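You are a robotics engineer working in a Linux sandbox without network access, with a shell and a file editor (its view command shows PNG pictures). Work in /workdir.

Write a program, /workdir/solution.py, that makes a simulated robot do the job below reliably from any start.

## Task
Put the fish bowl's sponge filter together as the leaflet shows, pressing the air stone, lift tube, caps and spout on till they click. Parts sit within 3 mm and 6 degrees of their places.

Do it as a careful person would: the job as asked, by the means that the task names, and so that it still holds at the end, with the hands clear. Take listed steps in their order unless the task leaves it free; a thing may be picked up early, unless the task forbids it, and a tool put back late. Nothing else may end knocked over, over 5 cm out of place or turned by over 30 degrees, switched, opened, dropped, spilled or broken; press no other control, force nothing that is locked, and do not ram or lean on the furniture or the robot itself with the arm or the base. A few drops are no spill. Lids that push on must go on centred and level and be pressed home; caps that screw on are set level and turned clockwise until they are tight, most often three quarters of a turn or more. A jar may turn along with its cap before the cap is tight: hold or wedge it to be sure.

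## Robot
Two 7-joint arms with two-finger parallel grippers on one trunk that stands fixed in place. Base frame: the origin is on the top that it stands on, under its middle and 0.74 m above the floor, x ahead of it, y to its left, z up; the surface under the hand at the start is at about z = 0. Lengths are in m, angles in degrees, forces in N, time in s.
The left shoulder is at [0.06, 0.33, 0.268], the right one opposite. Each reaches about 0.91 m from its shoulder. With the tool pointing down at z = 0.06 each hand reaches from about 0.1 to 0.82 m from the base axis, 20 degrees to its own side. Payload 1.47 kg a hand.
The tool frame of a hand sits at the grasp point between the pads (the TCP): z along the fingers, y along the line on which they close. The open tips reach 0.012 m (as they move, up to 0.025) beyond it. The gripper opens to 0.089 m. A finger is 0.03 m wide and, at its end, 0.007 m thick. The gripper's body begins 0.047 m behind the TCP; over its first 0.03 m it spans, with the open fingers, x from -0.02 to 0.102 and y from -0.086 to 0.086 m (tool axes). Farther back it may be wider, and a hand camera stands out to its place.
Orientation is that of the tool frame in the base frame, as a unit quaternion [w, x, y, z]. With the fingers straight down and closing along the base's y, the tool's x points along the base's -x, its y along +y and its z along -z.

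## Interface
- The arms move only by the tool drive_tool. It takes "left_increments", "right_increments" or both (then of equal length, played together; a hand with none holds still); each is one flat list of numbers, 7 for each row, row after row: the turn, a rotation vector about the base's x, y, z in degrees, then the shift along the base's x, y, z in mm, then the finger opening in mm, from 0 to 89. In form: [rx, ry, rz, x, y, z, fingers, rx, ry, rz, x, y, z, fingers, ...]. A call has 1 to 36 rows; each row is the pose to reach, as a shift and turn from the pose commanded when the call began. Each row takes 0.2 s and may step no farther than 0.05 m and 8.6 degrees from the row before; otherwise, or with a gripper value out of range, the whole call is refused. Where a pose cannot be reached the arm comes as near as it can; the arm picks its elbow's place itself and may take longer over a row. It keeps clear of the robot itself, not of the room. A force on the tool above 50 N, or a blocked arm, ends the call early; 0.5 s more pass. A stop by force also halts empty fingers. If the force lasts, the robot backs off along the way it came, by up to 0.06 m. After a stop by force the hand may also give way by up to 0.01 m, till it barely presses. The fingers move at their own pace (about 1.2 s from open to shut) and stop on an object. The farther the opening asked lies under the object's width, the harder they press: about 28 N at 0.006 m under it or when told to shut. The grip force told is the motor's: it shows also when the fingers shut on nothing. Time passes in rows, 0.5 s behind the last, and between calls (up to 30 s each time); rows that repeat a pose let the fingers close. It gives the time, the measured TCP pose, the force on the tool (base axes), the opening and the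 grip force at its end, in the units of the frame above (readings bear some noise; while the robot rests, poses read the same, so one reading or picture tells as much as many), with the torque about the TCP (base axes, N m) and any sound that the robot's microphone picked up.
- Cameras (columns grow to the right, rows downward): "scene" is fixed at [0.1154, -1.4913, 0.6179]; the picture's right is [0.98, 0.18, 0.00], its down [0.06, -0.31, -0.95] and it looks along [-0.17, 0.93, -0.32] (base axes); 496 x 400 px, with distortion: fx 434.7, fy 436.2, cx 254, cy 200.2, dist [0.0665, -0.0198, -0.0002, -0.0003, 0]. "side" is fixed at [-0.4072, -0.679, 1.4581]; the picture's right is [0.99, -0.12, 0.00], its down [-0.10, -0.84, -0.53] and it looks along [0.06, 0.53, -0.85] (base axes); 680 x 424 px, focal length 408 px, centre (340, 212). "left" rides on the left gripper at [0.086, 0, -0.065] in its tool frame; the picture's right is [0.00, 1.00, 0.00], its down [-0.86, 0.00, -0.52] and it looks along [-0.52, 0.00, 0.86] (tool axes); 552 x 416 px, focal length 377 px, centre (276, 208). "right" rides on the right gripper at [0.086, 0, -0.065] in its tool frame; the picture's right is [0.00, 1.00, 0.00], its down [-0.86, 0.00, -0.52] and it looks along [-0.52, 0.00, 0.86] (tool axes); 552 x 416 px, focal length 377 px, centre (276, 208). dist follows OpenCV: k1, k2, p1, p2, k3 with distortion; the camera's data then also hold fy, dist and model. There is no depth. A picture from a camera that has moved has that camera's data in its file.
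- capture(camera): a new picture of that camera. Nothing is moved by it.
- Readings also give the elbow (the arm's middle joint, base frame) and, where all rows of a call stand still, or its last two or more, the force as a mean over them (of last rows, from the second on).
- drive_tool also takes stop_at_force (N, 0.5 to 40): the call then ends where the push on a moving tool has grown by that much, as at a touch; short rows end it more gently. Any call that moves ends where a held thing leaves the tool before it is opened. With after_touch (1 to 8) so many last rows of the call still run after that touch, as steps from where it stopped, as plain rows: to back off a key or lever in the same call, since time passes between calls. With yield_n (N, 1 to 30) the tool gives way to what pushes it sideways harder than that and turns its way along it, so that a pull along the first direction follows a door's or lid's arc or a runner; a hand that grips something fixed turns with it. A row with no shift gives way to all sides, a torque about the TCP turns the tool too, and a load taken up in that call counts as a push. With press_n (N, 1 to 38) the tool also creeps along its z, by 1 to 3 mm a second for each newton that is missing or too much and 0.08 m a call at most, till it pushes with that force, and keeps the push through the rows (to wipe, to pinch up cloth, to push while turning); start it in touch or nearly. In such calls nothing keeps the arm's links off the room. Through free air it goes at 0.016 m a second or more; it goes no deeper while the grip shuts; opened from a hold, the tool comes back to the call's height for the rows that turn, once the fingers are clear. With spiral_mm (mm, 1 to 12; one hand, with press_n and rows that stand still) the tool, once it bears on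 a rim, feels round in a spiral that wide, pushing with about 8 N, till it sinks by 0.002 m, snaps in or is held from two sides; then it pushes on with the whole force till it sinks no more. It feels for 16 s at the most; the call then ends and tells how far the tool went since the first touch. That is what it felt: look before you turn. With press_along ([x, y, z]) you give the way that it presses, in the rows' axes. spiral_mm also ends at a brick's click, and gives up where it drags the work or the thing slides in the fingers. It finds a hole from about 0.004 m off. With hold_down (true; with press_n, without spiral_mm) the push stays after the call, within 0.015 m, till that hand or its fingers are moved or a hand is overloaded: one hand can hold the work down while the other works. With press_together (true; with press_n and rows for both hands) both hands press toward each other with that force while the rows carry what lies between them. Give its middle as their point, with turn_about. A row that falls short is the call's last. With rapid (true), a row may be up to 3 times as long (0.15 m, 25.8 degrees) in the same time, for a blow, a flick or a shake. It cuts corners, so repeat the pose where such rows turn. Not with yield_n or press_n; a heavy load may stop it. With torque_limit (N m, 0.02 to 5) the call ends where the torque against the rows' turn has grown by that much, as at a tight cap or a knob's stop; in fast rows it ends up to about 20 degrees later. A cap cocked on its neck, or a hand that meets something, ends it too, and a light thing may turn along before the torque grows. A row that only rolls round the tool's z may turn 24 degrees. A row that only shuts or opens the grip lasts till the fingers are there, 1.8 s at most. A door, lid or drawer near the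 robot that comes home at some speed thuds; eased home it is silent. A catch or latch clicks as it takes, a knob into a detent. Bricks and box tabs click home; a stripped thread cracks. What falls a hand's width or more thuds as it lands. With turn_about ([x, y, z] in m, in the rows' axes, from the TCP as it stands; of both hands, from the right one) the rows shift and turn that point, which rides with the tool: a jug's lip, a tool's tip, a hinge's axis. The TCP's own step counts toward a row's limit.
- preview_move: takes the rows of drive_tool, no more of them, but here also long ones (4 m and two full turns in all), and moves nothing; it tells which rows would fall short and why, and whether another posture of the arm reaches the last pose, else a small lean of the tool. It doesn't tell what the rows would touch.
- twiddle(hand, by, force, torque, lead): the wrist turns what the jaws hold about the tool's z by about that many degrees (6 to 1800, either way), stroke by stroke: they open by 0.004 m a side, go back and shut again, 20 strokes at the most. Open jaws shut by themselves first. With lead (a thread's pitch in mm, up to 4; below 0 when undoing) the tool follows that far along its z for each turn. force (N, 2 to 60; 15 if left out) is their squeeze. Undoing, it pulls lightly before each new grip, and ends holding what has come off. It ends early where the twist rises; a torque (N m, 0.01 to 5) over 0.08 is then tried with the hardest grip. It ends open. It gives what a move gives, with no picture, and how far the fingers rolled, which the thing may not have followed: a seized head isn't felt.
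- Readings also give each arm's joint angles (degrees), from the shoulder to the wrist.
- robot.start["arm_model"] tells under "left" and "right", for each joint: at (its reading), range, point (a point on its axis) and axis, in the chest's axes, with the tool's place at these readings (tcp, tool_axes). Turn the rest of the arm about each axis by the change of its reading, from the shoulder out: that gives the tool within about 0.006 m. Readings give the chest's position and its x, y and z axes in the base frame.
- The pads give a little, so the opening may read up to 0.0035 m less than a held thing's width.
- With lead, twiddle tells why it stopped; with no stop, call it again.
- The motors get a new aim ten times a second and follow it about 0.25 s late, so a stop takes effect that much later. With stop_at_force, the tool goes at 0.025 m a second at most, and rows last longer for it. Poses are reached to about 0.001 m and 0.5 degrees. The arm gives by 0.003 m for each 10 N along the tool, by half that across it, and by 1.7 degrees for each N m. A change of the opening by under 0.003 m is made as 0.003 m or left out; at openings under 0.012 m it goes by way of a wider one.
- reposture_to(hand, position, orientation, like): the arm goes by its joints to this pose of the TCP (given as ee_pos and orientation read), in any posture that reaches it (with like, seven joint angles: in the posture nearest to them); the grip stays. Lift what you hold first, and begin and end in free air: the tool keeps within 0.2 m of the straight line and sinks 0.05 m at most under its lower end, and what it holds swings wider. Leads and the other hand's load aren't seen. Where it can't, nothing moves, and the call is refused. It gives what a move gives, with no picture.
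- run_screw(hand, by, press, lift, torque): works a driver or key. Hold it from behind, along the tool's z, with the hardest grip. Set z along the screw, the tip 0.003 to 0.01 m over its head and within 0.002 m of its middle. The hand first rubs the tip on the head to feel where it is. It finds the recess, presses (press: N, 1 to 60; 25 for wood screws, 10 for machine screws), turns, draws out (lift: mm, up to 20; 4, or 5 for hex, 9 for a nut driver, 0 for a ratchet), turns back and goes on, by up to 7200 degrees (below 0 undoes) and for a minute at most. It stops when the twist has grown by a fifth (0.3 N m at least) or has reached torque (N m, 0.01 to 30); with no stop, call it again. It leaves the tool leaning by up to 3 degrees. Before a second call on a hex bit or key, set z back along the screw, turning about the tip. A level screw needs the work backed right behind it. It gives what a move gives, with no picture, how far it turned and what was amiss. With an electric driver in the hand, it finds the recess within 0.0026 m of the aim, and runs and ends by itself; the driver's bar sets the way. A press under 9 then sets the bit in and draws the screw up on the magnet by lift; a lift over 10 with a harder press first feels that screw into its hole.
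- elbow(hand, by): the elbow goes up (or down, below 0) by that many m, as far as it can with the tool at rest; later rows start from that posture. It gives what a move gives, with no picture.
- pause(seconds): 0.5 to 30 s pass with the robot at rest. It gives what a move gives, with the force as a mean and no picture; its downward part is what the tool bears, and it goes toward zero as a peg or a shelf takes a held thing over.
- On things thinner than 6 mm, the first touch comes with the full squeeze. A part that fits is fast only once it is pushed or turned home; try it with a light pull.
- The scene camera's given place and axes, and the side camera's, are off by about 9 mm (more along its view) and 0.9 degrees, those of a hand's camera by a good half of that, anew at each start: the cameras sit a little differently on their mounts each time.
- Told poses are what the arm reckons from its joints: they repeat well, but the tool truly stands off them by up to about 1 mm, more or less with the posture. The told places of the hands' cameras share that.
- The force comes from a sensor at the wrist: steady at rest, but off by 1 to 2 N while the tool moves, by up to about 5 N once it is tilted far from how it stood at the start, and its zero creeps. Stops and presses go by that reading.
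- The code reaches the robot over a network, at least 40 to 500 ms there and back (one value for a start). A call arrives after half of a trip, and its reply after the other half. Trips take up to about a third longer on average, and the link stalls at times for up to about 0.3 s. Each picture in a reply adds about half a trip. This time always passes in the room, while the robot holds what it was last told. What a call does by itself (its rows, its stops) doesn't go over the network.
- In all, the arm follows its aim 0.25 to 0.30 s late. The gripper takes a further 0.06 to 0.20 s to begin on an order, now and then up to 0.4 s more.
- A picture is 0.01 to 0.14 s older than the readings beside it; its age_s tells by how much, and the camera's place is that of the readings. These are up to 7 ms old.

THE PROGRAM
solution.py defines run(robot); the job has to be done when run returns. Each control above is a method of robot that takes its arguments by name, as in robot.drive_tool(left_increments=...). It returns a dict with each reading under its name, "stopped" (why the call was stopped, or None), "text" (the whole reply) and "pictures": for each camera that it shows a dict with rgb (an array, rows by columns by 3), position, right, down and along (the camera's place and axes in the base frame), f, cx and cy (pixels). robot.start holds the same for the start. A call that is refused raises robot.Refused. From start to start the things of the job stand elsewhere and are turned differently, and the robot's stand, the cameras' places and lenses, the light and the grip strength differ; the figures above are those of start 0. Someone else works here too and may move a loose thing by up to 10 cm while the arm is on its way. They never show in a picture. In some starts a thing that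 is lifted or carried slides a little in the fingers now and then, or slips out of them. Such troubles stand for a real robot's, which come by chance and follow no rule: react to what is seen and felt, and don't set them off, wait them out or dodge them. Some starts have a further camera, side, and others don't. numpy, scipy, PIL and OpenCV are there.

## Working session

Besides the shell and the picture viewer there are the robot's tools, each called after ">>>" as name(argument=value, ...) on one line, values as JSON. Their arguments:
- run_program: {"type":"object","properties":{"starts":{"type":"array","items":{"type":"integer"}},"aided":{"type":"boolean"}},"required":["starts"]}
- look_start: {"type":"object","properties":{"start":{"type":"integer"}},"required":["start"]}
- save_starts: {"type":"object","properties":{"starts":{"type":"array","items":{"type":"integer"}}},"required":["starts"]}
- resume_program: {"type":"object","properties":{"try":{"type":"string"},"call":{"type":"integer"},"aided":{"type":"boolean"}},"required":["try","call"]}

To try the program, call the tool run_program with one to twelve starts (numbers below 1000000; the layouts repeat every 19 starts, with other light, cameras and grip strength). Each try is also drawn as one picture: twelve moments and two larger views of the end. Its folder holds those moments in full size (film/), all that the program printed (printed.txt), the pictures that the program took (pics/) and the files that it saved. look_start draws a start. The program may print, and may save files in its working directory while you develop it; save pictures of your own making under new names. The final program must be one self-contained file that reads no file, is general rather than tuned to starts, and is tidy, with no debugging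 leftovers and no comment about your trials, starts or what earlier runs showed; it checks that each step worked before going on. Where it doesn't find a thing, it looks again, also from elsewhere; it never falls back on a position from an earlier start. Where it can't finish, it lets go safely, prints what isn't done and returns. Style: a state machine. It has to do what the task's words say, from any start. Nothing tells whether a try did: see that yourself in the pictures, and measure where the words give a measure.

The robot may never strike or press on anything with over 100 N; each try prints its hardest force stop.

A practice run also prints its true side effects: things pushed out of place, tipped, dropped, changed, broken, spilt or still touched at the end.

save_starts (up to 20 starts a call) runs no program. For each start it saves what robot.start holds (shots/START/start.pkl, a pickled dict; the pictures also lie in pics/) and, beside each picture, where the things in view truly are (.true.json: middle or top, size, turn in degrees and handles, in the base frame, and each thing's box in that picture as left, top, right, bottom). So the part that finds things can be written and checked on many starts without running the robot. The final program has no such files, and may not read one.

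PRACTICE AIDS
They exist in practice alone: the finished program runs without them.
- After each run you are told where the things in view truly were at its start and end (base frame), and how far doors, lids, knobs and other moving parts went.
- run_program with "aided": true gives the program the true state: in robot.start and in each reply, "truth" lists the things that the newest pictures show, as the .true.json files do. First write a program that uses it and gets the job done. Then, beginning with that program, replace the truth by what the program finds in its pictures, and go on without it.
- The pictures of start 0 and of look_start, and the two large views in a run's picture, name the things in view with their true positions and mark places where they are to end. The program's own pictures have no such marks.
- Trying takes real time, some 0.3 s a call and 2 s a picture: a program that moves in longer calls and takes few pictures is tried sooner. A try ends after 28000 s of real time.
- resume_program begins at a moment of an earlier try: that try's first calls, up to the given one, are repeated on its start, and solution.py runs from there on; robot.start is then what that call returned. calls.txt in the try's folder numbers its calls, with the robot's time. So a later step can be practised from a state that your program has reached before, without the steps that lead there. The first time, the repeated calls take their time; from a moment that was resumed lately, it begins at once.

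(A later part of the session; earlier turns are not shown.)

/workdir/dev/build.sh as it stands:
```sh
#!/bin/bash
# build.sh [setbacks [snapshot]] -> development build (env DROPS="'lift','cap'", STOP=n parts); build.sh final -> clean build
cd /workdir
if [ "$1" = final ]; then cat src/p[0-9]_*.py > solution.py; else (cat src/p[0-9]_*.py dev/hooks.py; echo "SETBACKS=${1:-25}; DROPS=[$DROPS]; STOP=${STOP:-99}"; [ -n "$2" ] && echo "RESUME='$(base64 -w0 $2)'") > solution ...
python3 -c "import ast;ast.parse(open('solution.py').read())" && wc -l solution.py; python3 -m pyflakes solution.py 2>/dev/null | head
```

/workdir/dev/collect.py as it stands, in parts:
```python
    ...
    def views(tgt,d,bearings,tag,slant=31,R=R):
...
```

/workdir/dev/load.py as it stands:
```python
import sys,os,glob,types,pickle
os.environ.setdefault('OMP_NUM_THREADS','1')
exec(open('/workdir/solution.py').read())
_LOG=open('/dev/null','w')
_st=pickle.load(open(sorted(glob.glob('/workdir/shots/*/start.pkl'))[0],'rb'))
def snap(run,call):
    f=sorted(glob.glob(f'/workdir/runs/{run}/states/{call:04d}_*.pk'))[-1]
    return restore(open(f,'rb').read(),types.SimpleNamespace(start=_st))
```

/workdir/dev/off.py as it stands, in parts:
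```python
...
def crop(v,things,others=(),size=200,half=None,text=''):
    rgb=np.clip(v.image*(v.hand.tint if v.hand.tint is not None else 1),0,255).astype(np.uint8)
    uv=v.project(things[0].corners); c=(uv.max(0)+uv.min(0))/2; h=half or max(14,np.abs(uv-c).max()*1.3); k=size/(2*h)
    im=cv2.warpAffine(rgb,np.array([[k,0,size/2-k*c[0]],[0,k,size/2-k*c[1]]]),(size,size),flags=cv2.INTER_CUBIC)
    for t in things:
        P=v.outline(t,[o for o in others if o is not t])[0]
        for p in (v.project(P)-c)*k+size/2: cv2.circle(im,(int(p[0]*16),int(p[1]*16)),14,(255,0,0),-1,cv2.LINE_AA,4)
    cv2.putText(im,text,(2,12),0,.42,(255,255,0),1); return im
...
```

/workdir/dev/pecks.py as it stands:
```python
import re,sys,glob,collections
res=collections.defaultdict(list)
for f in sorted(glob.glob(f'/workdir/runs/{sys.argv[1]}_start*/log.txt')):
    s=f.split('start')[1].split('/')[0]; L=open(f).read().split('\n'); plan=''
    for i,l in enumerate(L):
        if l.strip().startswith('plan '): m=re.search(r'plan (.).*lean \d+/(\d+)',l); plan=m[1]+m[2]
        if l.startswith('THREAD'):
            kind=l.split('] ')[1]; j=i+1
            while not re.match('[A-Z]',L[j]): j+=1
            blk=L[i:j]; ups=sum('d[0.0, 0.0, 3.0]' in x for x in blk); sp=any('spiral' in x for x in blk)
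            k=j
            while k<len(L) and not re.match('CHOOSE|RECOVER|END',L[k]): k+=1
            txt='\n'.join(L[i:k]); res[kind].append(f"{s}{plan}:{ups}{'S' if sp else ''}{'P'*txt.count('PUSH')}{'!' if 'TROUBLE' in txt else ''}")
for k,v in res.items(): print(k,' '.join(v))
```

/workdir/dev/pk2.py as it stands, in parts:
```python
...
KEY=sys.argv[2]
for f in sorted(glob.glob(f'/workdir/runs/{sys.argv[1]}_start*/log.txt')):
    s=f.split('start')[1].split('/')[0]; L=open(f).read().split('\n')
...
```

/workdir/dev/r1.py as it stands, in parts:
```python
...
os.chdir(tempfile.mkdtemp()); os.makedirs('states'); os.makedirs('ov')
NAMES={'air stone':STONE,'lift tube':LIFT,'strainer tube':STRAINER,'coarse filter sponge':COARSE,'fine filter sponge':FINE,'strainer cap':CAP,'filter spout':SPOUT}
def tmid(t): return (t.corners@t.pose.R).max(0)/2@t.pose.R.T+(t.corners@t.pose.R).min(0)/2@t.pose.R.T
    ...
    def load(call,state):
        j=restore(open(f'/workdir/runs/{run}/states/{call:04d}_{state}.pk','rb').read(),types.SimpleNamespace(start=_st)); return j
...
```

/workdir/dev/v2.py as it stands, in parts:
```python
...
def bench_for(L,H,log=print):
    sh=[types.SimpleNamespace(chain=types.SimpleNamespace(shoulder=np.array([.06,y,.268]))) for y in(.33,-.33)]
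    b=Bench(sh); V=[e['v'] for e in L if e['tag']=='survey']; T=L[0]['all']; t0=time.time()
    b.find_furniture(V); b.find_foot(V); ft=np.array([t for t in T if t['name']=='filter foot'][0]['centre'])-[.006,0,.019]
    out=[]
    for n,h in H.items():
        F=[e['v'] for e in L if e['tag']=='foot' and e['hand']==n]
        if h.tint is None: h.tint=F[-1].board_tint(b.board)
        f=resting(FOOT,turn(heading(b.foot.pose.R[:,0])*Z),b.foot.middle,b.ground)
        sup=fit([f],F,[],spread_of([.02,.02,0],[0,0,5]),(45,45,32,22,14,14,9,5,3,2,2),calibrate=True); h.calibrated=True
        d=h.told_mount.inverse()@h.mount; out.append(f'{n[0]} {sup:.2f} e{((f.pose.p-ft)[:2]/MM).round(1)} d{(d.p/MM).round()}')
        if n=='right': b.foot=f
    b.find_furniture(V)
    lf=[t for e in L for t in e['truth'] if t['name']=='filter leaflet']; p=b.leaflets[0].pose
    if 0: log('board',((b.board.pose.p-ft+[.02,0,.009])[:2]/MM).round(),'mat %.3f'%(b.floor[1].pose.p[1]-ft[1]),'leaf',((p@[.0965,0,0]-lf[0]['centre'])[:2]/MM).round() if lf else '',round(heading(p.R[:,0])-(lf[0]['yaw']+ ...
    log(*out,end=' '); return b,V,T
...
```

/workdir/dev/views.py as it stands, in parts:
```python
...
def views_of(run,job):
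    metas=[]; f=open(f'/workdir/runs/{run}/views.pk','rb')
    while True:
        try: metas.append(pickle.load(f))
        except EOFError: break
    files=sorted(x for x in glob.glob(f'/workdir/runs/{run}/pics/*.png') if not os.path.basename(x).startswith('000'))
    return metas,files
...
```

View /workdir/runs/032_start51/film.png

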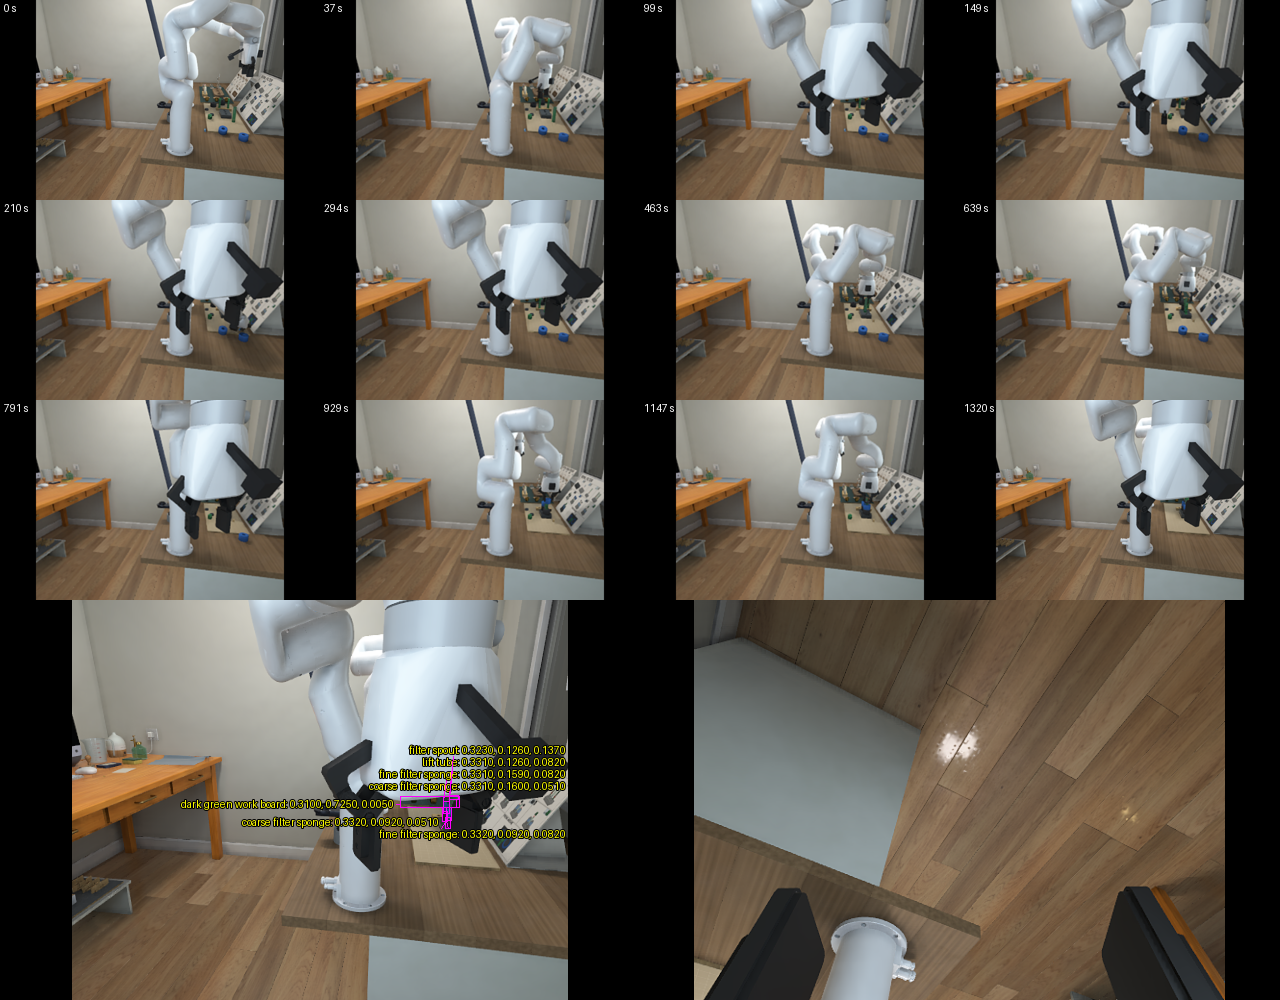

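```bash
cd /workdir; cat > dev/end.py <<'E'
# end.py RUN : montage of each try's last picture, and the last logged truth if any
import sys,glob,pickle,os,numpy as np
from PIL import Image,ImageDraw
runs=sorted(glob.glob(f'/workdir/runs/{sys.argv[1]}_start*'),key=lambda r:int(r.split('start')[1])); ims=[]
for r in runs:
    fs=sorted(glob.glob(r+'/pics/*.png')); 
    for f in fs[-int(sys.argv[2]) if len(sys.argv)>2 else -1:]:
        im=Image.open(f).convert('RGB').crop((156,70,396,330)).resize((300,325),Image.LANCZOS); im=im.point(lambda v:min(255,int(255*(v/255)**.75))); ImageDraw.Draw(im).text((3,3),r.split('_')[-1],fill=(255,255,0)); ims.append(im)
    if os.path.exists(r+'/views.pk'):
        f=open(r+'/views.pk','rb'); M=[]
        while True:
            try: M.append(pickle.load(f))
            except EOFError: break
        T={(t['name'],round(t['centre'][1]*100)):t for m in M[-2:] for t in m['truth'] or []}.values()
        foot=[t for t in T if t['name']=='filter foot']
        if foot: print(r.split('/')[-1],'foot',foot[0]['yaw'],sorted({(t['name'].split()[0 if 'sponge' in t['name'] or 'tube' in t['name'] else 1][:4],round(t['centre'][2]*1000),int(np.sign(round((t['centre'][1]-foot[0]['centre'][1])*50))))+((t['yaw'],) if 'spout' in t['name'] else ()) for t in T if t['name'] in('air stone','lift tube','strainer tube','coarse filter sponge','fine filter sponge','strainer cap','filter spout')}).__repr__().replace("'",'').replace(', ',' '))
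C=6 if len(ims)>8 else 4; M=Image.new('RGB',(300*C,325*((len(ims)+C-1)//C)))
for k,i in enumerate(ims): M.paste(i,(k%C*300,k//C*325))
M.save('/tmp/end.png')
E
python3 dev/end.py 032; python3 dev/pecks.py 032; python3 dev/pk2.py 032 strainer | cut -c1-260
```

```text
032_start40 foot -90.0 [(cap 105 -1) (cap 105 1) (coar 51 -1) (coar 51 1) (fine 82 -1) (fine 82 1) (lift 82 0) (spou 137 0 -90.0) (ston 52 0) (stra 61 -1) (stra 61 1)]
032_start41 foot -90.0 [(cap 105 -1) (cap 105 1) (coar 51 -1) (coar 51 1) (fine 82 -1) (fine 82 1) (lift 82 0) (spou 137 0 -89.0) (ston 52 0) (stra 61 -1) (stra 61 1)]
032_start42 foot -90.0 [(cap 105 -1) (cap 105 1) (coar 51 -1) (coar 51 1) (fine 82 -1) (fine 82 1) (lift 82 0) (spou 137 0 -91.0) (ston 52 0) (stra 61 -1) (stra 61 1)]
032_start43 foot -91.0 [(cap 105 -1) (cap 105 1) (coar 51 -1) (coar 51 1) (fine 82 -1) (fine 82 1) (lift 82 0) (spou 137 0 -90.0) (ston 52 0) (stra 61 -1) (stra 61 1)]
032_start44 foot -90.0 [(cap 105 -1) (cap 105 1) (coar 51 -1) (coar 51 1) (fine 82 -1) (fine 82 1) (lift 82 0) (spou 137 0 -90.0) (ston 52 0) (stra 61 -1) (stra 61 1)]
032_start45 foot -89.0 [(cap 105 -1) (cap 105 1) (coar 51 -1) (coar 51 1) (fine 82 -1) (fine 82 1) (lift 82 0) (spou 137 0 -90.0) (ston 52 0) (stra 61 -1) (stra 61 1)]
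032_start46 foot -90.0 [(cap 105 -1) (cap 105 1) (coar 51 -1) (coar 51 1) (fine 82 -1) (fine 82 1) (lift 82 0) (spou 137 0 -90.0) (ston 52 0) (stra 61 -1) (stra 61 1)]
032_start47 foot -89.0 [(cap 105 -1) (cap 105 1) (coar 51 -1) (coar 51 1) (fine 82 -1) (fine 82 1) (lift 82 0) (spou 137 0 -89.0) (ston 52 0) (stra 61 -1) (stra 61 1)]
032_start48 foot -90.0 [(cap 105 -1) (cap 105 1) (coar 51 -1) (coar 51 1) (fine 82 -1) (fine 82 1) (lift 82 0) (spou 137 0 -89.0) (ston 52 0) (stra 61 -1) (stra 61 1)]
032_start49 foot -90.0 [(cap 105 -1) (cap 105 1) (coar 51 -1) (coar 51 1) (fine 82 -1) (fine 82 1) (lift 82 0) (spou 137 0 -89.0) (stra 61 -1) (stra 61 1)]
032_start50 foot -87.0 [(cap 105 -1) (cap 105 1) (coar 51 -1) (coar 51 1) (fine 82 -1) (fine 82 1) (lift 82 0) (spou 137 0 -87.0) (ston 52 0) (stra 61 -1) (stra 61 1)]
032_start51 foot -89.0 [(cap 105 -1) (cap 105 1) (coar 51 -1) (coar 51 1) (fine 82 -1) (fine 82 1) (lift 82 0) (spou 137 0 -88.0) (ston 52 0) (stra 61 -1) (stra 61 1)]
air stone 40l40:2P 41l35:1 42l45:1 43l40:1 44r40:0 45l45:0 46l40:0 47r40:0 48l40:1 49l40:1P 50r40:1 51l40:0
lift tube 40l10:0 41l0:0 42l10:0 43l0:0 44r0:0P 45l0:0 46l0:0 47r0:0 48l0:0P 49l0:0 50r0:0 51l10:0
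strainer tube 40r0:7 40r0:6 41l10:12! 41l10:12! 41l10:5 41l0:12! 41l0:0 42r0:1 42r0:2 43l10:12! 43l10:7 43l0:5 44r0:12! 44r0:12! 44r0:2 44r0:5 45r0:4 45r0:12! 45r0:2 46l0:2 46l0:0 47r0:2 47r0:0 48l10:10 48l0:1 49l10:0 49l0:2 50r0:12! 50r0:12! 50r0:12S 50r0:6 51r0:12! 51r0:2 51r0:6
coarse sponge 40r20:0 40r20:2 41r10:2 41r0:8! 41r0:0 42r10:0 42r10:8! 42r10:3 43l10:0 43r10:2 44r10:8! 44r10:3 44r10:0 45r20:5 45r20:0 46l10:1 46l10:1 47r10:0 47r10:8! 47r10:8! 47r10:8! 47r10:0 48l20:8! 48l20:8! 48l20:1 48r10:0 49r10:3 49r10:0 50r10:2 50r10:3 51r10:3 51r20:1
fine sponge 40r0:0 40l10:0 41l30:8! 41l30:8! 41l30:8! 41l30:8! 41r0:5 41l10:0 42r10:0 42l0:3 43l10:2 43l20:0 44r10:5 44r10:0 45r10:3 45r0:8! 45r0:3 46l0:3 46l0:0 47l10:9! 47l10:2 47l0:0 48l20:0 48l10:0 49l0:8! 49l0:8! 49l0:3 49l0:1 50l0:2 50r0:8! 50r0:0 51l20:1 51r10:8! 51r10:1
cap 40r0:0P 40l30:1P 41r20:12! 41r20:6 41l0:12! 41l0:1 42r0:0 42r0:0 43r0:2 43r30:0 44r0:0 44r30:8 45r0:3 45l30:11 46l10:0 46r10:1 47l10:7 47l0:1 48l0:1 48r0:12! 48r0:0 49r0:9P 49l0:0 50r20:9P 50l20:3 51r0:3 51r0:12! 51r0:1
spout 40r5:6 41l5:0 42l45:0 43l5:0P 44r5:0 45l0:0 46r45:0 47l0:0 48r5:0 49l0:0 50l0:8 51r0:0
40 r0 y-90 err +0.7-0.2+0.3 t 0 :: +0.8+0.3:18 -0.8-0.6:17 -0.7+0.2:16 +0.8-1.3:18 +1.1-0.1:18 -0.1-0.5:17 +0.9+1.5:18 -0.5-0.2:12 | -0.7+0.3:-0
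40 r0 y-105 err +0.4-0.1+0.6 t 0 :: +0.3+0.7:18 -0.8+0.5:17 -0.5-0.1:17 +0.3+0.1:17 +1.1-0.1:17 +0.8-0.1:17 -0.4-0.2:12 | -0.1-0.1:-0
41 l10 y-89 err +0.2-0.2+0.4 t 1 :: -0.2+0.4:18 -0.5+0.2:18 +0.9+0.1:18 +0.3-0.8:18 -1.1-0.8:18 +0.1+0.8:18 -1.1+0.9:18 +1.1-0.3:17 +0.6+1.1:17 -2.1-0.3:17 -0.1-1.9:18 +1.2+0.5:17
41 l10 y-89 err +0.9+0.2+0.9 t 1 :: +1.8-0.2:18 -0.6-1.0:18 +0.8-0.6:18 -1.9+0.5:18 +2.3+1.3:18 -0.7+1.8:17 +1.6-0.7:18 +1.5+2.9:18 +1.3+1.9:18 -1.2+0.4:18 -1.3-1.7:18 +1.1-1.9:17
41 l10 y-89 err +1.6+0.8+1.4 t 1 :: +1.8+1.6:18 -0.3+0.4:18 -2.2-0.5:18 +3.0+0.5:18 -0.5+2.4:18 -2.6+1.4:13 | -1.9+1.2:-0
41 l0 y91 err +0.1-0.3-0.2 t 0 :: -0.1-0.3:19 +1.0+0.8:19 -0.4+0.3:18 +0.9-0.3:18 -1.4-0.5:18 -0.0+0.7:18 -0.9+0.5:18 -0.1-1.3:18 +1.6-0.9:18 -0.5+1.2:18 -0.6+0.3:18 -1.4+0.8:18
41 l0 y91 err +0.6+0.2+0.6 t 1 :: +2.1+0.7:12 | +2.4+0.7:-0
42 r0 y-90 err +0.5-0.6+0.0 t 0 :: -0.2-0.0:18 +1.5-0.5:12 | +1.6+0.1:0
42 r0 y-75 err +0.3-1.1-0.1 t 0 :: +0.3+0.2:17 -0.7-0.3:17 +0.7-0.3:13 | +0.9+0.0:-1
43 l10 y-90 err +1.9-0.1-0.3 t 1 :: +0.1+0.1:18 -0.2-0.1:18 +0.8+0.0:18 -1.2+0.3:18 +0.1-0.6:18 -0.0+1.0:18 -0.9-0.9:18 +1.5+0.5:18 +1.2-0.8:18 -1.2+0.9:18 +0.4+1.6:18 +0.4-2.0:18
43 l10 y-90 err +1.4-0.1-0.3 t 1 :: -2.7+0.2:18 -2.5-1.7:18 -1.4-1.0:18 +2.8+0.9:18 +0.3+2.0:18 +2.0+0.5:18 -0.3-1.5:18 -2.0+1.5:13 | -1.7+1.6:-0
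43 l0 y90 err +0.9+0.2+0.2 t 1 :: +0.7-0.5:18 -0.1+0.1:18 -0.2-1.2:18 +0.2-0.3:18 -0.7+0.0:18 +1.6+0.5:12 | +1.3+0.4:0
44 r0 y-105 err -0.9+0.2+0.3 t 0 :: +0.3-0.3:18 -0.1+0.7:18 -0.7-0.1:18 +1.8+1.0:18 +1.5+0.1:18 -0.4-0.9:18 -0.8+0.1:18 +0.7+0.7:18 +1.9-0.8:18 -1.1+1.3:18 +1.0-1.1:18 -0.8-0.4:18
44 r0 y-105 err -0.4-0.3+1.2 t 1 :: -2.2+0.6:18 +0.7+1.1:18 -2.3-0.7:18 +1.0-1.2:18 -0.6-2.0:18 -0.7+1.0:17 +0.7+1.4:17 +0.6-0.2:17 -1.1+1.1:17 -1.0-1.4:17 +2.7-0.7:17 -1.0+0.3:17
44 r0 y-105 err +0.0+0.0+1.8 t 1 :: -0.0+2.3:17 -2.3+1.5:17 +1.9+1.6:12 | +1.7+2.1:-1
44 r0 y90 err -0.3-0.2+0.8 t 0 :: -0.2-0.1:18 -0.2-0.2:18 +0.6+0.3:18 -1.2+0.1:18 -0.1+0.6:18 +1.2-1.9:13 | +1.4-1.4:-0
45 r0 y-90 err +0.4+0.1+0.3 t 0 :: +0.5+1.6:17 +0.3+1.7:17 -0.1+1.1:16 +0.4+0.8:17 -0.0+1.1:12 | -0.1+0.4:-0
45 r0 y106 err -0.0-0.3+0.2 t 0 :: -0.0+0.1:18 +1.4+0.3:16 -1.1-0.4:18 +0.6-0.8:17 -0.0+0.1:18 -1.2+0.1:18 +0.4+0.8:17 -0.9+0.8:18 -0.5-1.7:17 -0.5-1.1:17 +1.6+0.1:17 +0.1+1.0:17
45 r0 y106 err +0.7-0.2+0.8 t 0 :: +1.6-1.7:17 -1.9+0.7:17 +1.4+1.3:11 | +1.0+1.3:-1
46 l0 y-90 err +0.8+0.1+0.8 t 1 :: +0.7+0.4:16 -0.6-0.2:18 +0.7-0.4:12 | +0.6-0.2:-0
46 l0 y90 err +1.1+0.1+0.1 t 0 :: -0.1-0.6:12 | -0.3-0.5:0
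47 r0 y-89 err +1.3-0.3+0.5 t 0 :: -0.1-0.2:18 +0.7+1.2:18 +1.7-0.1:13 | +1.7-0.2:0
47 r0 y-104 err +0.1+0.2+0.6 t 1 :: +0.9-0.1:13 | +0.9+0.2:-0
48 l10 y-90 err -0.8-0.2-1.6 t 1 :: -0.2+1.4:20 +0.2+0.6:20 +0.1+0.5:20 -1.0+1.1:20 -0.5-0.6:20 +0.2+0.8:19 +0.9+0.2:20 +1.0-0.8:20 -1.2-0.1:20 +0.1-0.3:19 +1.5+1.1:12 | +1.1+1.1:1
48 l0 y90 err -0.1+0.3+0.1 t 1 :: +0.0+0.1:18 +1.4-1.0:12 | +1.5-0.8:-0
49 l10 y-90 err +1.1+0.2+0.2 t 1 :: -0.5+0.8:13 | -0.9+0.5:-0
49 l0 y91 err +0.5+0.4+0.5 t 0 :: +0.9-0.4:17 +0.3-0.3:17 -0.3+0.3:13 | +0.0+0.0:0
50 r0 y-89 err +1.9-0.2-0.1 t 0 :: -0.2+0.3:18 +0.4-0.7:18 -0.5-0.2:18 +1.8+0.4:18 +1.1+0.7:18 -0.9+0.4:18 -1.3-1.4:18 +1.2-0.3:18 +1.0+2.1:18 +0.2+1.2:18 -1.2+0.3:18 +0.6-1.7:17
50 r0 y-89 err +1.7-0.5+0.7 t 1 :: -0.3-1.6:16 -1.1+0.6:18 -0.8+0.4:18 -1.4+0.4:18 -1.7-1.0:18 +0.4+0.4:18 +1.4-0.3:18 -0.8+2.2:18 +0.5+0.2:18 +0.3-1.7:16 -0.6-1.4:16 -2.1+1.0:18
50 r0 y-89 err +2.1-0.4+0.3 t 1 :: +2.8-0.7:18 -1.7-0.6:18 +3.0-0.8:19 +2.4-0.5:18 +1.8-1.1:18 -2.3+0.2:18 -0.8+1.5:18 -0.3-0.7:18 +2.1+2.1:18 +2.6+1.2:18 -2.5-0.5:18 +1.0-2.3:18 S-0.8-5.2:-1 | -0.2-5.1:-1
50 r0 y92 err +0.9+0.1+0.7 t 0 :: -0.3-0.8:18 +0.5-0.2:18 -1.2+0.8:17 -1.1+0.6:16 -0.9+0.5:17 +0.5+0.2:17 -0.9+0.6:12 | -0.8+0.7:-1
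51 r0 y-89 err +1.6+0.1+0.5 t 0 :: +0.6+0.0:18 -0.7-0.9:16 +0.5+0.5:18 +0.5+0.7:17 -0.9+0.1:17 -0.1-0.7:17 -0.1+0.7:17 +2.0-0.5:17 -0.6+1.2:17 +0.9-0.5:17 -1.2-0.0:17 +1.6+1.2:17
51 r0 y-89 err +2.1-0.2+0.2 t 2 :: -1.1+0.8:17 +1.1-2.0:17 -1.6-0.8:13 | -1.4-0.7:-1
51 r0 y-104 err +0.1+0.5+0.3 t 0 :: +0.4+0.3:18 -0.6-0.4:17 +0.4-0.7:18 -0.9+1.3:18 +1.3-0.0:17 -0.4+0.3:17 -1.8-1.0:12 | -1.5-0.8:-1
```

View /tmp/end.png

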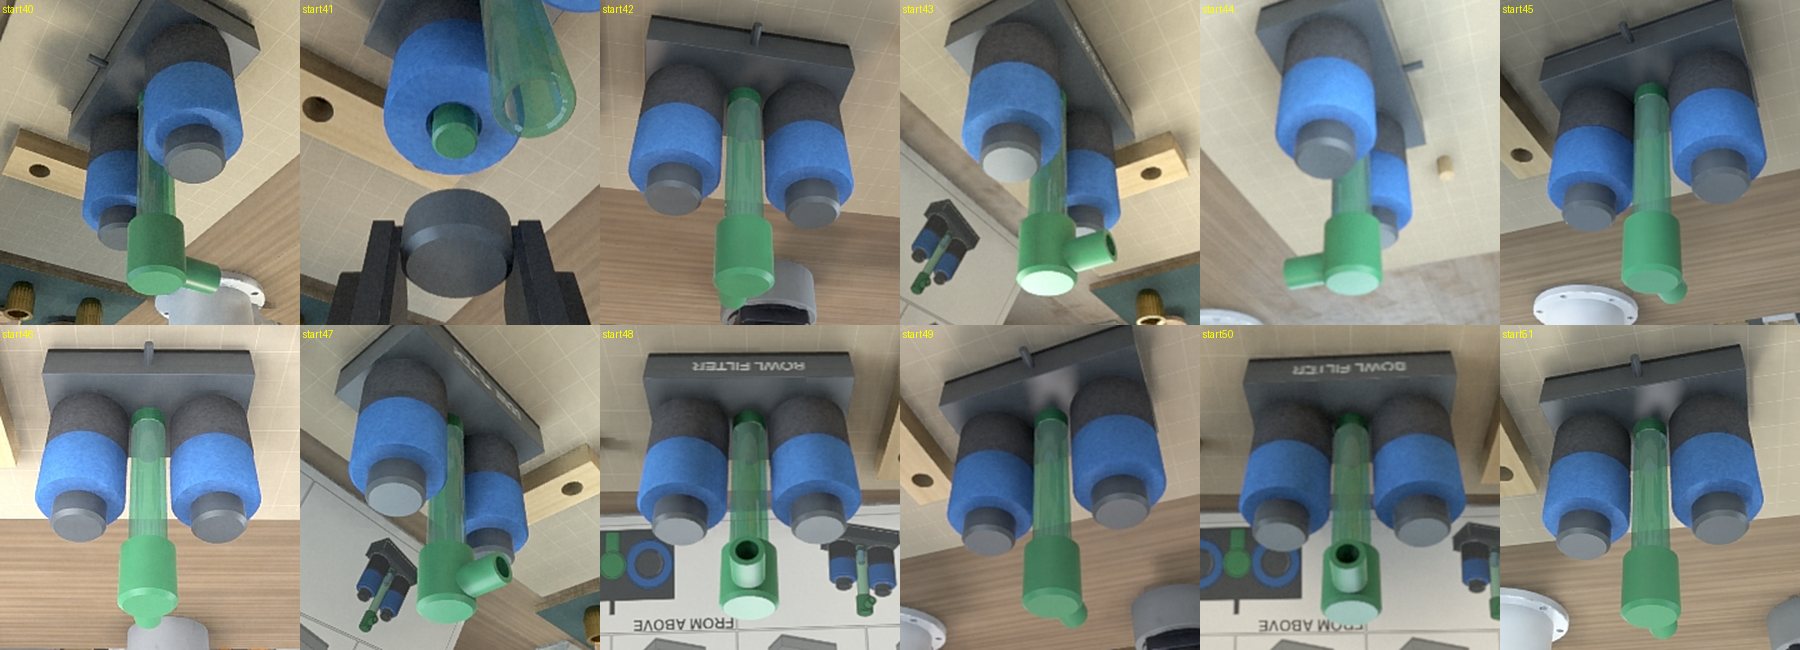

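```bash
cd /workdir; sed -i "s|fs=sorted(glob.glob(r+'/pics/\*.png')); |fs=sorted(glob.glob(r+'/pics/*.png'),key=lambda f:int(os.path.basename(f).split('_')[0]))|" dev/end.py; sed -i "s|if not os.path.basename(x).startswith('000'))|if not os.path.basename(x).startswith('000')); files.sort(key=lambda f:int(os.path.basename(f).split('_')[0]))|" dev/views.py; python3 dev/pk2.py 032 sponge | cut -c1-200 | grep -v ":: +*-*[0-9.+-]*:[0-9]* |" 
```

```text
40 r20 y-75 err +2.2-0.2+0.1 t 2 :: +0.3-0.0:69 -0.9-0.0:63 | +0.6+0.4:59 -0.6+0.0:-1
40 r20 y120 err +1.9+0.3+0.7 t 0 :: +0.7+0.3:70 -0.2-0.6:70 -0.9+0.4:68 -1.0+0.3:63 | -1.7+0.9:-2
40 r0 y-105 err +0.6-0.5+0.6 t 0 :: +0.9+0.1:38 +0.1-0.0:32 | +0.2+0.5:-2
40 l10 y90 err +1.1-0.6-0.3 t 2 :: +0.6-0.5:38 -0.0-0.1:33 | +0.0+0.0:-2
41 r10 y-74 err +1.6+0.3+1.1 t 0 :: +0.7+0.2:71 +0.9+0.7:71 -0.1+0.2:69 +0.4+0.0:63 | -0.8+0.3:-1
41 r0 y-89 err +2.2+0.4+1.4 t 0 :: +0.5+0.7:70 -0.0+0.1:70 +0.6-0.1:70 -0.7+0.5:70 -0.3-0.4:70 +0.8-0.2:70 -1.0+0.4:70 +0.2-0.6:70
41 r0 y-89 err +1.1-0.9+1.9 t 3 :: -0.8-0.0:67 -0.7+0.6:63 | -0.5-0.3:56 -0.9-0.6:13
41 l30 y-118 err +1.4+0.4+0.8 t 3 :: +0.2+0.9:41 -0.6+0.1:41 +0.0+0.2:41 +1.1-0.3:40 -0.1-0.3:40 -1.1-0.3:40 +1.1+1.4:40 -0.1-1.1:40
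41 l30 y-118 err +1.0-0.3-0.2 t 1 :: -1.2+1.9:41 +1.5+1.7:41 +1.6+1.7:41 -1.0+1.5:41 +1.3+1.2:41 -1.2+0.2:40 +1.1-0.1:41 +1.5-0.4:40
41 l30 y-118 err -0.9-0.1-0.7 t 1 :: +1.1-0.9:41 -1.6-1.2:41 -2.3+1.1:42 -1.9-0.4:42 -0.4-1.6:41 +1.8+1.1:41 +1.4-1.6:41 -0.4+1.9:41
41 l30 y-118 err +0.4+0.3-0.1 t 0 :: +2.8+0.6:42 +1.0+1.2:42 +2.2-0.6:42 +0.6-2.0:42 -1.8+0.3:43 -0.9+1.9:41 -2.6-0.1:44 -0.8+2.1:41
41 r0 y-103 err +0.6-0.2+0.2 t 0 :: +0.5+1.0:40 +0.2+0.8:40 +0.9-0.1:40 -0.0-0.5:40 +0.3+0.2:40 -0.4+0.2:40 -1.0-0.3:33 | -0.4+0.8:-1
41 l10 y91 err +0.6+0.0+1.1 t 1 :: -0.3-0.0:33 +0.0+0.0:32 | +0.4+0.4:-2
42 r10 y-75 err +2.2-0.9+1.1 t 0 :: -0.7-0.2:69 -0.2+0.0:63 | +0.1-0.2:-2
42 r10 y105 err +0.6+0.6+1.9 t 1 :: -0.1-0.9:70 -0.9-0.5:70 -0.7-0.4:70 -0.7-0.6:70 +0.5+0.8:70 -0.2-1.5:70 -0.2-1.0:70 +0.5+0.0:70
42 r10 y105 err +1.4+0.4+2.1 t 3 :: -1.0-0.1:70 -0.9+0.7:70 +1.4-0.7:69 +2.0+0.8:65 +1.8+0.8:63 | +1.8+0.4:62 +1.3-0.6:62 -0.1-3.2:61
42 r10 y-90 err +1.6-0.3+1.0 t 1 :: +0.6-0.6:38 -0.2+0.2:32 | +0.0-0.5:-2
42 l0 y-105 err +1.0+0.3+1.2 t 0 :: -0.9-0.1:39 -1.0+0.4:39 -0.1+0.3:38 +1.0-0.7:37 +1.6-0.9:32 | +0.4-0.8:-2
43 l10 y75 err +0.8+0.2+0.5 t 1 :: +0.1-0.7:68 +0.3+0.5:64 | +0.6-0.1:-2
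43 r10 y105 err +1.4-0.8+1.7 t 2 :: -0.5-1.3:71 -0.7+0.1:70 +0.7-0.1:68 +0.8+0.4:64 | +0.2+0.9:-2
43 l10 y-89 err +0.8+0.1+0.6 t 2 :: -0.3+0.2:40 -0.0+0.1:40 +1.0+0.2:39 +0.8+0.2:32 | +0.6+0.9:-1
43 l20 y76 err +1.6-0.5-0.2 t 0 :: +0.5-0.1:39 +0.3+0.2:32 | -0.2+0.4:-3
44 r10 y-76 err +1.9-0.5+1.5 t 0 :: +0.4+0.2:70 +0.2+0.5:70 -0.5+0.5:70 -0.0+0.1:70 +0.3-0.1:70 -0.6+0.2:70 -0.7-0.6:70 +2.4-0.1:70
44 r10 y-76 err +1.7+0.0+1.8 t 2 :: +1.8+0.0:70 +1.0-0.4:70 -1.1+0.1:70 +0.9+0.9:68 +1.1+1.4:64 | +0.9+1.6:-2
44 r10 y-76 err +0.6-0.2+0.9 t 1 :: +0.7+0.7:70 +0.1+0.1:63 | +0.0+0.6:-2
44 r10 y-91 err +1.3-0.5+1.0 t 2 :: +0.9+0.2:39 -0.2+0.7:40 -0.2+0.6:39 -0.0-0.5:39 -0.6-0.2:39 -0.1+0.5:38 -0.5+0.6:32 | +0.0+0.8:-2
44 r10 y-91 err -0.4-0.2+1.2 t 1 :: -0.4+1.0:40 +0.0+0.8:32 | -0.1+1.0:-0
45 r20 y-74 err +1.6-0.3+1.3 t 1 :: +0.6+0.8:71 +1.2+0.2:71 -0.1-0.2:71 -0.9+1.1:69 +0.1-0.4:71 -1.6+0.3:69 -1.6+0.2:63 | -1.7+0.6:-1
45 r20 y106 err -0.0-0.2-0.4 t 1 :: +0.3+0.5:69 +0.6+0.6:63 | +0.4-0.1:-2
45 r10 y-89 err +1.4-0.1+1.4 t 1 :: +0.5+0.3:40 +0.2+0.1:39 -0.2-0.5:39 -1.4+0.4:38 -0.9+0.7:32 | -0.6+0.8:-2
45 r0 y-104 err +0.3+0.4+0.0 t 0 :: +0.4+0.3:41 -0.3+0.6:40 +0.9-0.5:40 -0.2-0.0:40 -0.0+0.3:40 +0.1+0.2:40 -0.5-0.9:40 -0.9+0.6:40
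45 r0 y-104 err -0.6+0.4+0.0 t 2 :: +2.3+0.9:40 -1.4+0.3:40 +2.4+0.0:40 +1.2+1.0:36 +0.9+1.0:32 | +1.2+1.5:-2
46 l10 y-105 err +1.3-0.0+0.1 t 0 :: -0.5+0.9:70 -0.2+1.1:70 +0.2+0.6:63 | -0.4+0.2:-2
46 l10 y-105 err +1.0-0.6+0.9 t 0 :: +0.0+0.8:70 +0.1-0.7:68 +0.3-0.6:63 | +0.0-0.6:-2
46 l0 y-105 err +0.7-0.5+0.7 t 0 :: -0.4+0.9:40 -0.3+0.4:37 -0.3+0.1:38 +0.3+0.1:38 +0.9-0.0:32 | +1.0-0.6:-2
46 l0 y-106 err +1.4-0.3+0.8 t 1 :: -0.1+0.4:37 +0.1+0.3:32 | -0.0+0.3:-2
47 r10 y-74 err +0.3-0.3+0.1 t 1 :: +0.4+0.4:70 -0.3-0.4:63 | +0.7-0.1:-1
47 r10 y106 err +1.3+0.2+0.8 t 0 :: -0.4-1.1:70 -0.8+0.5:70 -0.2-0.8:70 -0.0-1.0:70 -0.2-0.3:70 +0.2+0.2:70 +0.5-1.1:70 +0.3-0.3:70
47 r10 y106 err +2.6+0.1+1.9 t 3 :: +0.9-0.7:70 +0.6+0.2:70 -1.4-0.8:70 -0.1+0.4:70 +1.4-0.0:70 +0.8-0.4:70 +0.2+1.4:70 -1.8+0.0:70
47 r10 y106 err +2.0+0.7+1.8 t 3 :: +1.3+0.1:70 +1.2+1.2:70 -2.5-0.4:70 -1.7+0.1:70 -1.9+1.1:70 -0.8+0.9:70 +2.1-1.9:70 +1.7-0.5:70
47 r10 y106 err -1.3-0.2+1.3 t 3 :: -2.7-0.5:68 -2.6-0.6:64 | -1.8-0.3:-3
47 l10 y91 err +1.8-0.2+1.0 t 2 :: -0.3+0.2:37 -0.5-0.8:36 +1.2-0.5:41 +0.1+0.8:35 +0.0-0.3:39 -1.8-0.5:37 -0.1+0.9:41 +0.8+0.2:42
47 l10 y91 err -0.6+0.1-0.7 t 0 :: +1.7-0.3:40 +0.9+0.5:40 -1.2+0.7:39 -1.3+1.3:32 | -1.0+1.4:2
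47 l0 y-104 err +1.3-0.1+1.1 t 0 :: -0.5+0.3:38 -0.2-0.0:32 | -0.7-0.0:-2
48 l20 y-105 err +1.6+0.2+0.8 t 2 :: -0.1+0.2:71 +0.4+0.6:70 +0.4+0.1:70 -1.2+0.4:68 +0.0+0.1:70 -1.1+0.2:70 -0.2+0.3:70 -0.5-0.3:70
48 l20 y-105 err +0.8-0.4-0.4 t 1 :: +1.2+0.3:72 +0.4-0.1:71 +0.5-0.1:71 +0.2+0.1:71 -0.6-0.5:71 +0.8+0.5:70 +0.6+0.0:70 +1.0-0.3:70
48 l20 y-105 err -0.1+0.2-0.7 t 1 :: +0.0-0.6:72 -1.4+1.9:70 -0.8+1.0:62 | -0.7+1.4:-1
48 r10 y-75 err +0.8+0.1+1.1 t 1 :: -0.7+1.5:70 -0.6+0.3:63 | -0.2+0.9:-1
48 l20 y90 err +0.8-0.4+0.3 t 1 :: -0.0-0.3:37 -0.6-0.4:33 | -0.4-0.8:-3
48 l10 y90 err +0.2-0.2+0.0 t 2 :: +0.3-0.6:39 +0.5+0.3:32 | +0.4-0.5:-1
49 r10 y-104 err +0.8-0.3+0.6 t 0 :: -0.0+0.6:71 +1.6-0.1:71 +1.1-0.7:71 -0.0-0.2:69 -0.3-0.2:64 | -0.6+0.0:-1
49 r10 y-74 err +1.1-0.3+1.2 t 1 :: -0.2+0.6:68 -0.2+0.3:63 | -0.4-0.0:-2
49 l0 y-104 err +1.3+0.7+1.6 t 0 :: -0.7+0.5:40 +0.7-0.1:40 -1.1-0.1:40 -0.9+0.0:39 -0.2+0.7:39 -0.8-0.4:39 -0.8-0.7:39 -0.6+0.0:39
49 l0 y-104 err +1.1+0.3+1.2 t 2 :: +0.0+0.2:39 +0.2-0.0:39 +0.8+1.2:38 -0.1+0.2:39 +0.6-0.5:39 +1.3+1.2:39 +2.1+0.6:39 -0.9-1.1:39
49 l0 y-104 err -0.7+0.6+0.9 t 2 :: -1.3+1.9:39 -0.5+1.9:39 +0.9-0.4:38 -1.7+0.2:37 -1.6+0.4:33 | -1.7+0.2:-3
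49 l0 y-104 err +0.7+0.2+1.1 t 0 :: -0.3+1.1:39 +0.5+0.5:34 +0.8+0.6:33 | +0.3+0.2:10 -0.0+0.7:-1
50 r10 y-102 err +2.4-0.2+1.2 t 1 :: +0.7+0.1:71 -0.9+0.8:71 -0.9-1.5:68 -0.5-0.9:63 | -0.6-1.1:-1
50 r10 y108 err +1.8+0.3+1.5 t 0 :: +0.6-0.4:70 -0.8-0.8:70 -0.4-0.3:70 -0.0-0.3:68 -0.5+0.7:63 | +0.2-0.8:60 -0.2-0.9:59 -1.0-3.2:58
50 l0 y-103 err +2.0-0.4+1.4 t 0 :: -0.4+0.7:40 +0.4+0.5:40 -0.6-0.7:36 -1.0-0.3:32 | -0.7-0.2:-2
50 r0 y-102 err +1.0-0.0+0.5 t 1 :: +0.3-0.3:40 -0.3-0.1:40 +1.0+0.9:39 +0.1+1.0:39 -0.3-0.1:39 +1.6+0.1:39 -1.2+0.1:39 +0.8-0.6:39
50 r0 y-102 err +1.3-1.2+0.9 t 2 :: -1.2-0.9:38 -1.0-0.6:32 | -1.2+0.1:18 -1.2-0.4:-2
51 r10 y-104 err +1.3-0.2+0.4 t 1 :: -0.0-0.1:71 -0.4+0.3:70 +1.6+0.0:70 -0.7-0.3:65 -0.5-0.4:63 | -1.1-0.8:-2
51 r20 y121 err +1.0+0.4+0.1 t 1 :: -1.0-0.7:72 -0.7+0.3:69 -0.5-0.4:64 | -0.9+0.4:-0
51 l20 y91 err +2.0-0.5+0.3 t 2 :: +0.7+0.3:40 -0.5+0.5:39 -0.9+0.4:32 | +0.1+0.2:-1
51 r10 y-89 err +0.9+0.3+0.5 t 1 :: +0.8-0.8:40 +0.3+0.1:40 -0.3+0.2:39 -0.1-0.3:40 -0.5+0.1:39 +0.8+0.9:39 -1.7-0.5:39 -0.9+0.5:39
51 r10 y-89 err +0.3-0.8+0.6 t 2 :: +1.9-0.1:39 -0.5-0.9:37 -0.4-0.6:33 | -0.2-1.2:-2
```

```bash
cd /workdir; cp -r src /tmp/src_032; DROPS="'air','lift','strainer','coarse','fine','cap','spout'" dev/build.sh 40
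```

```text
2552 solution.py
```

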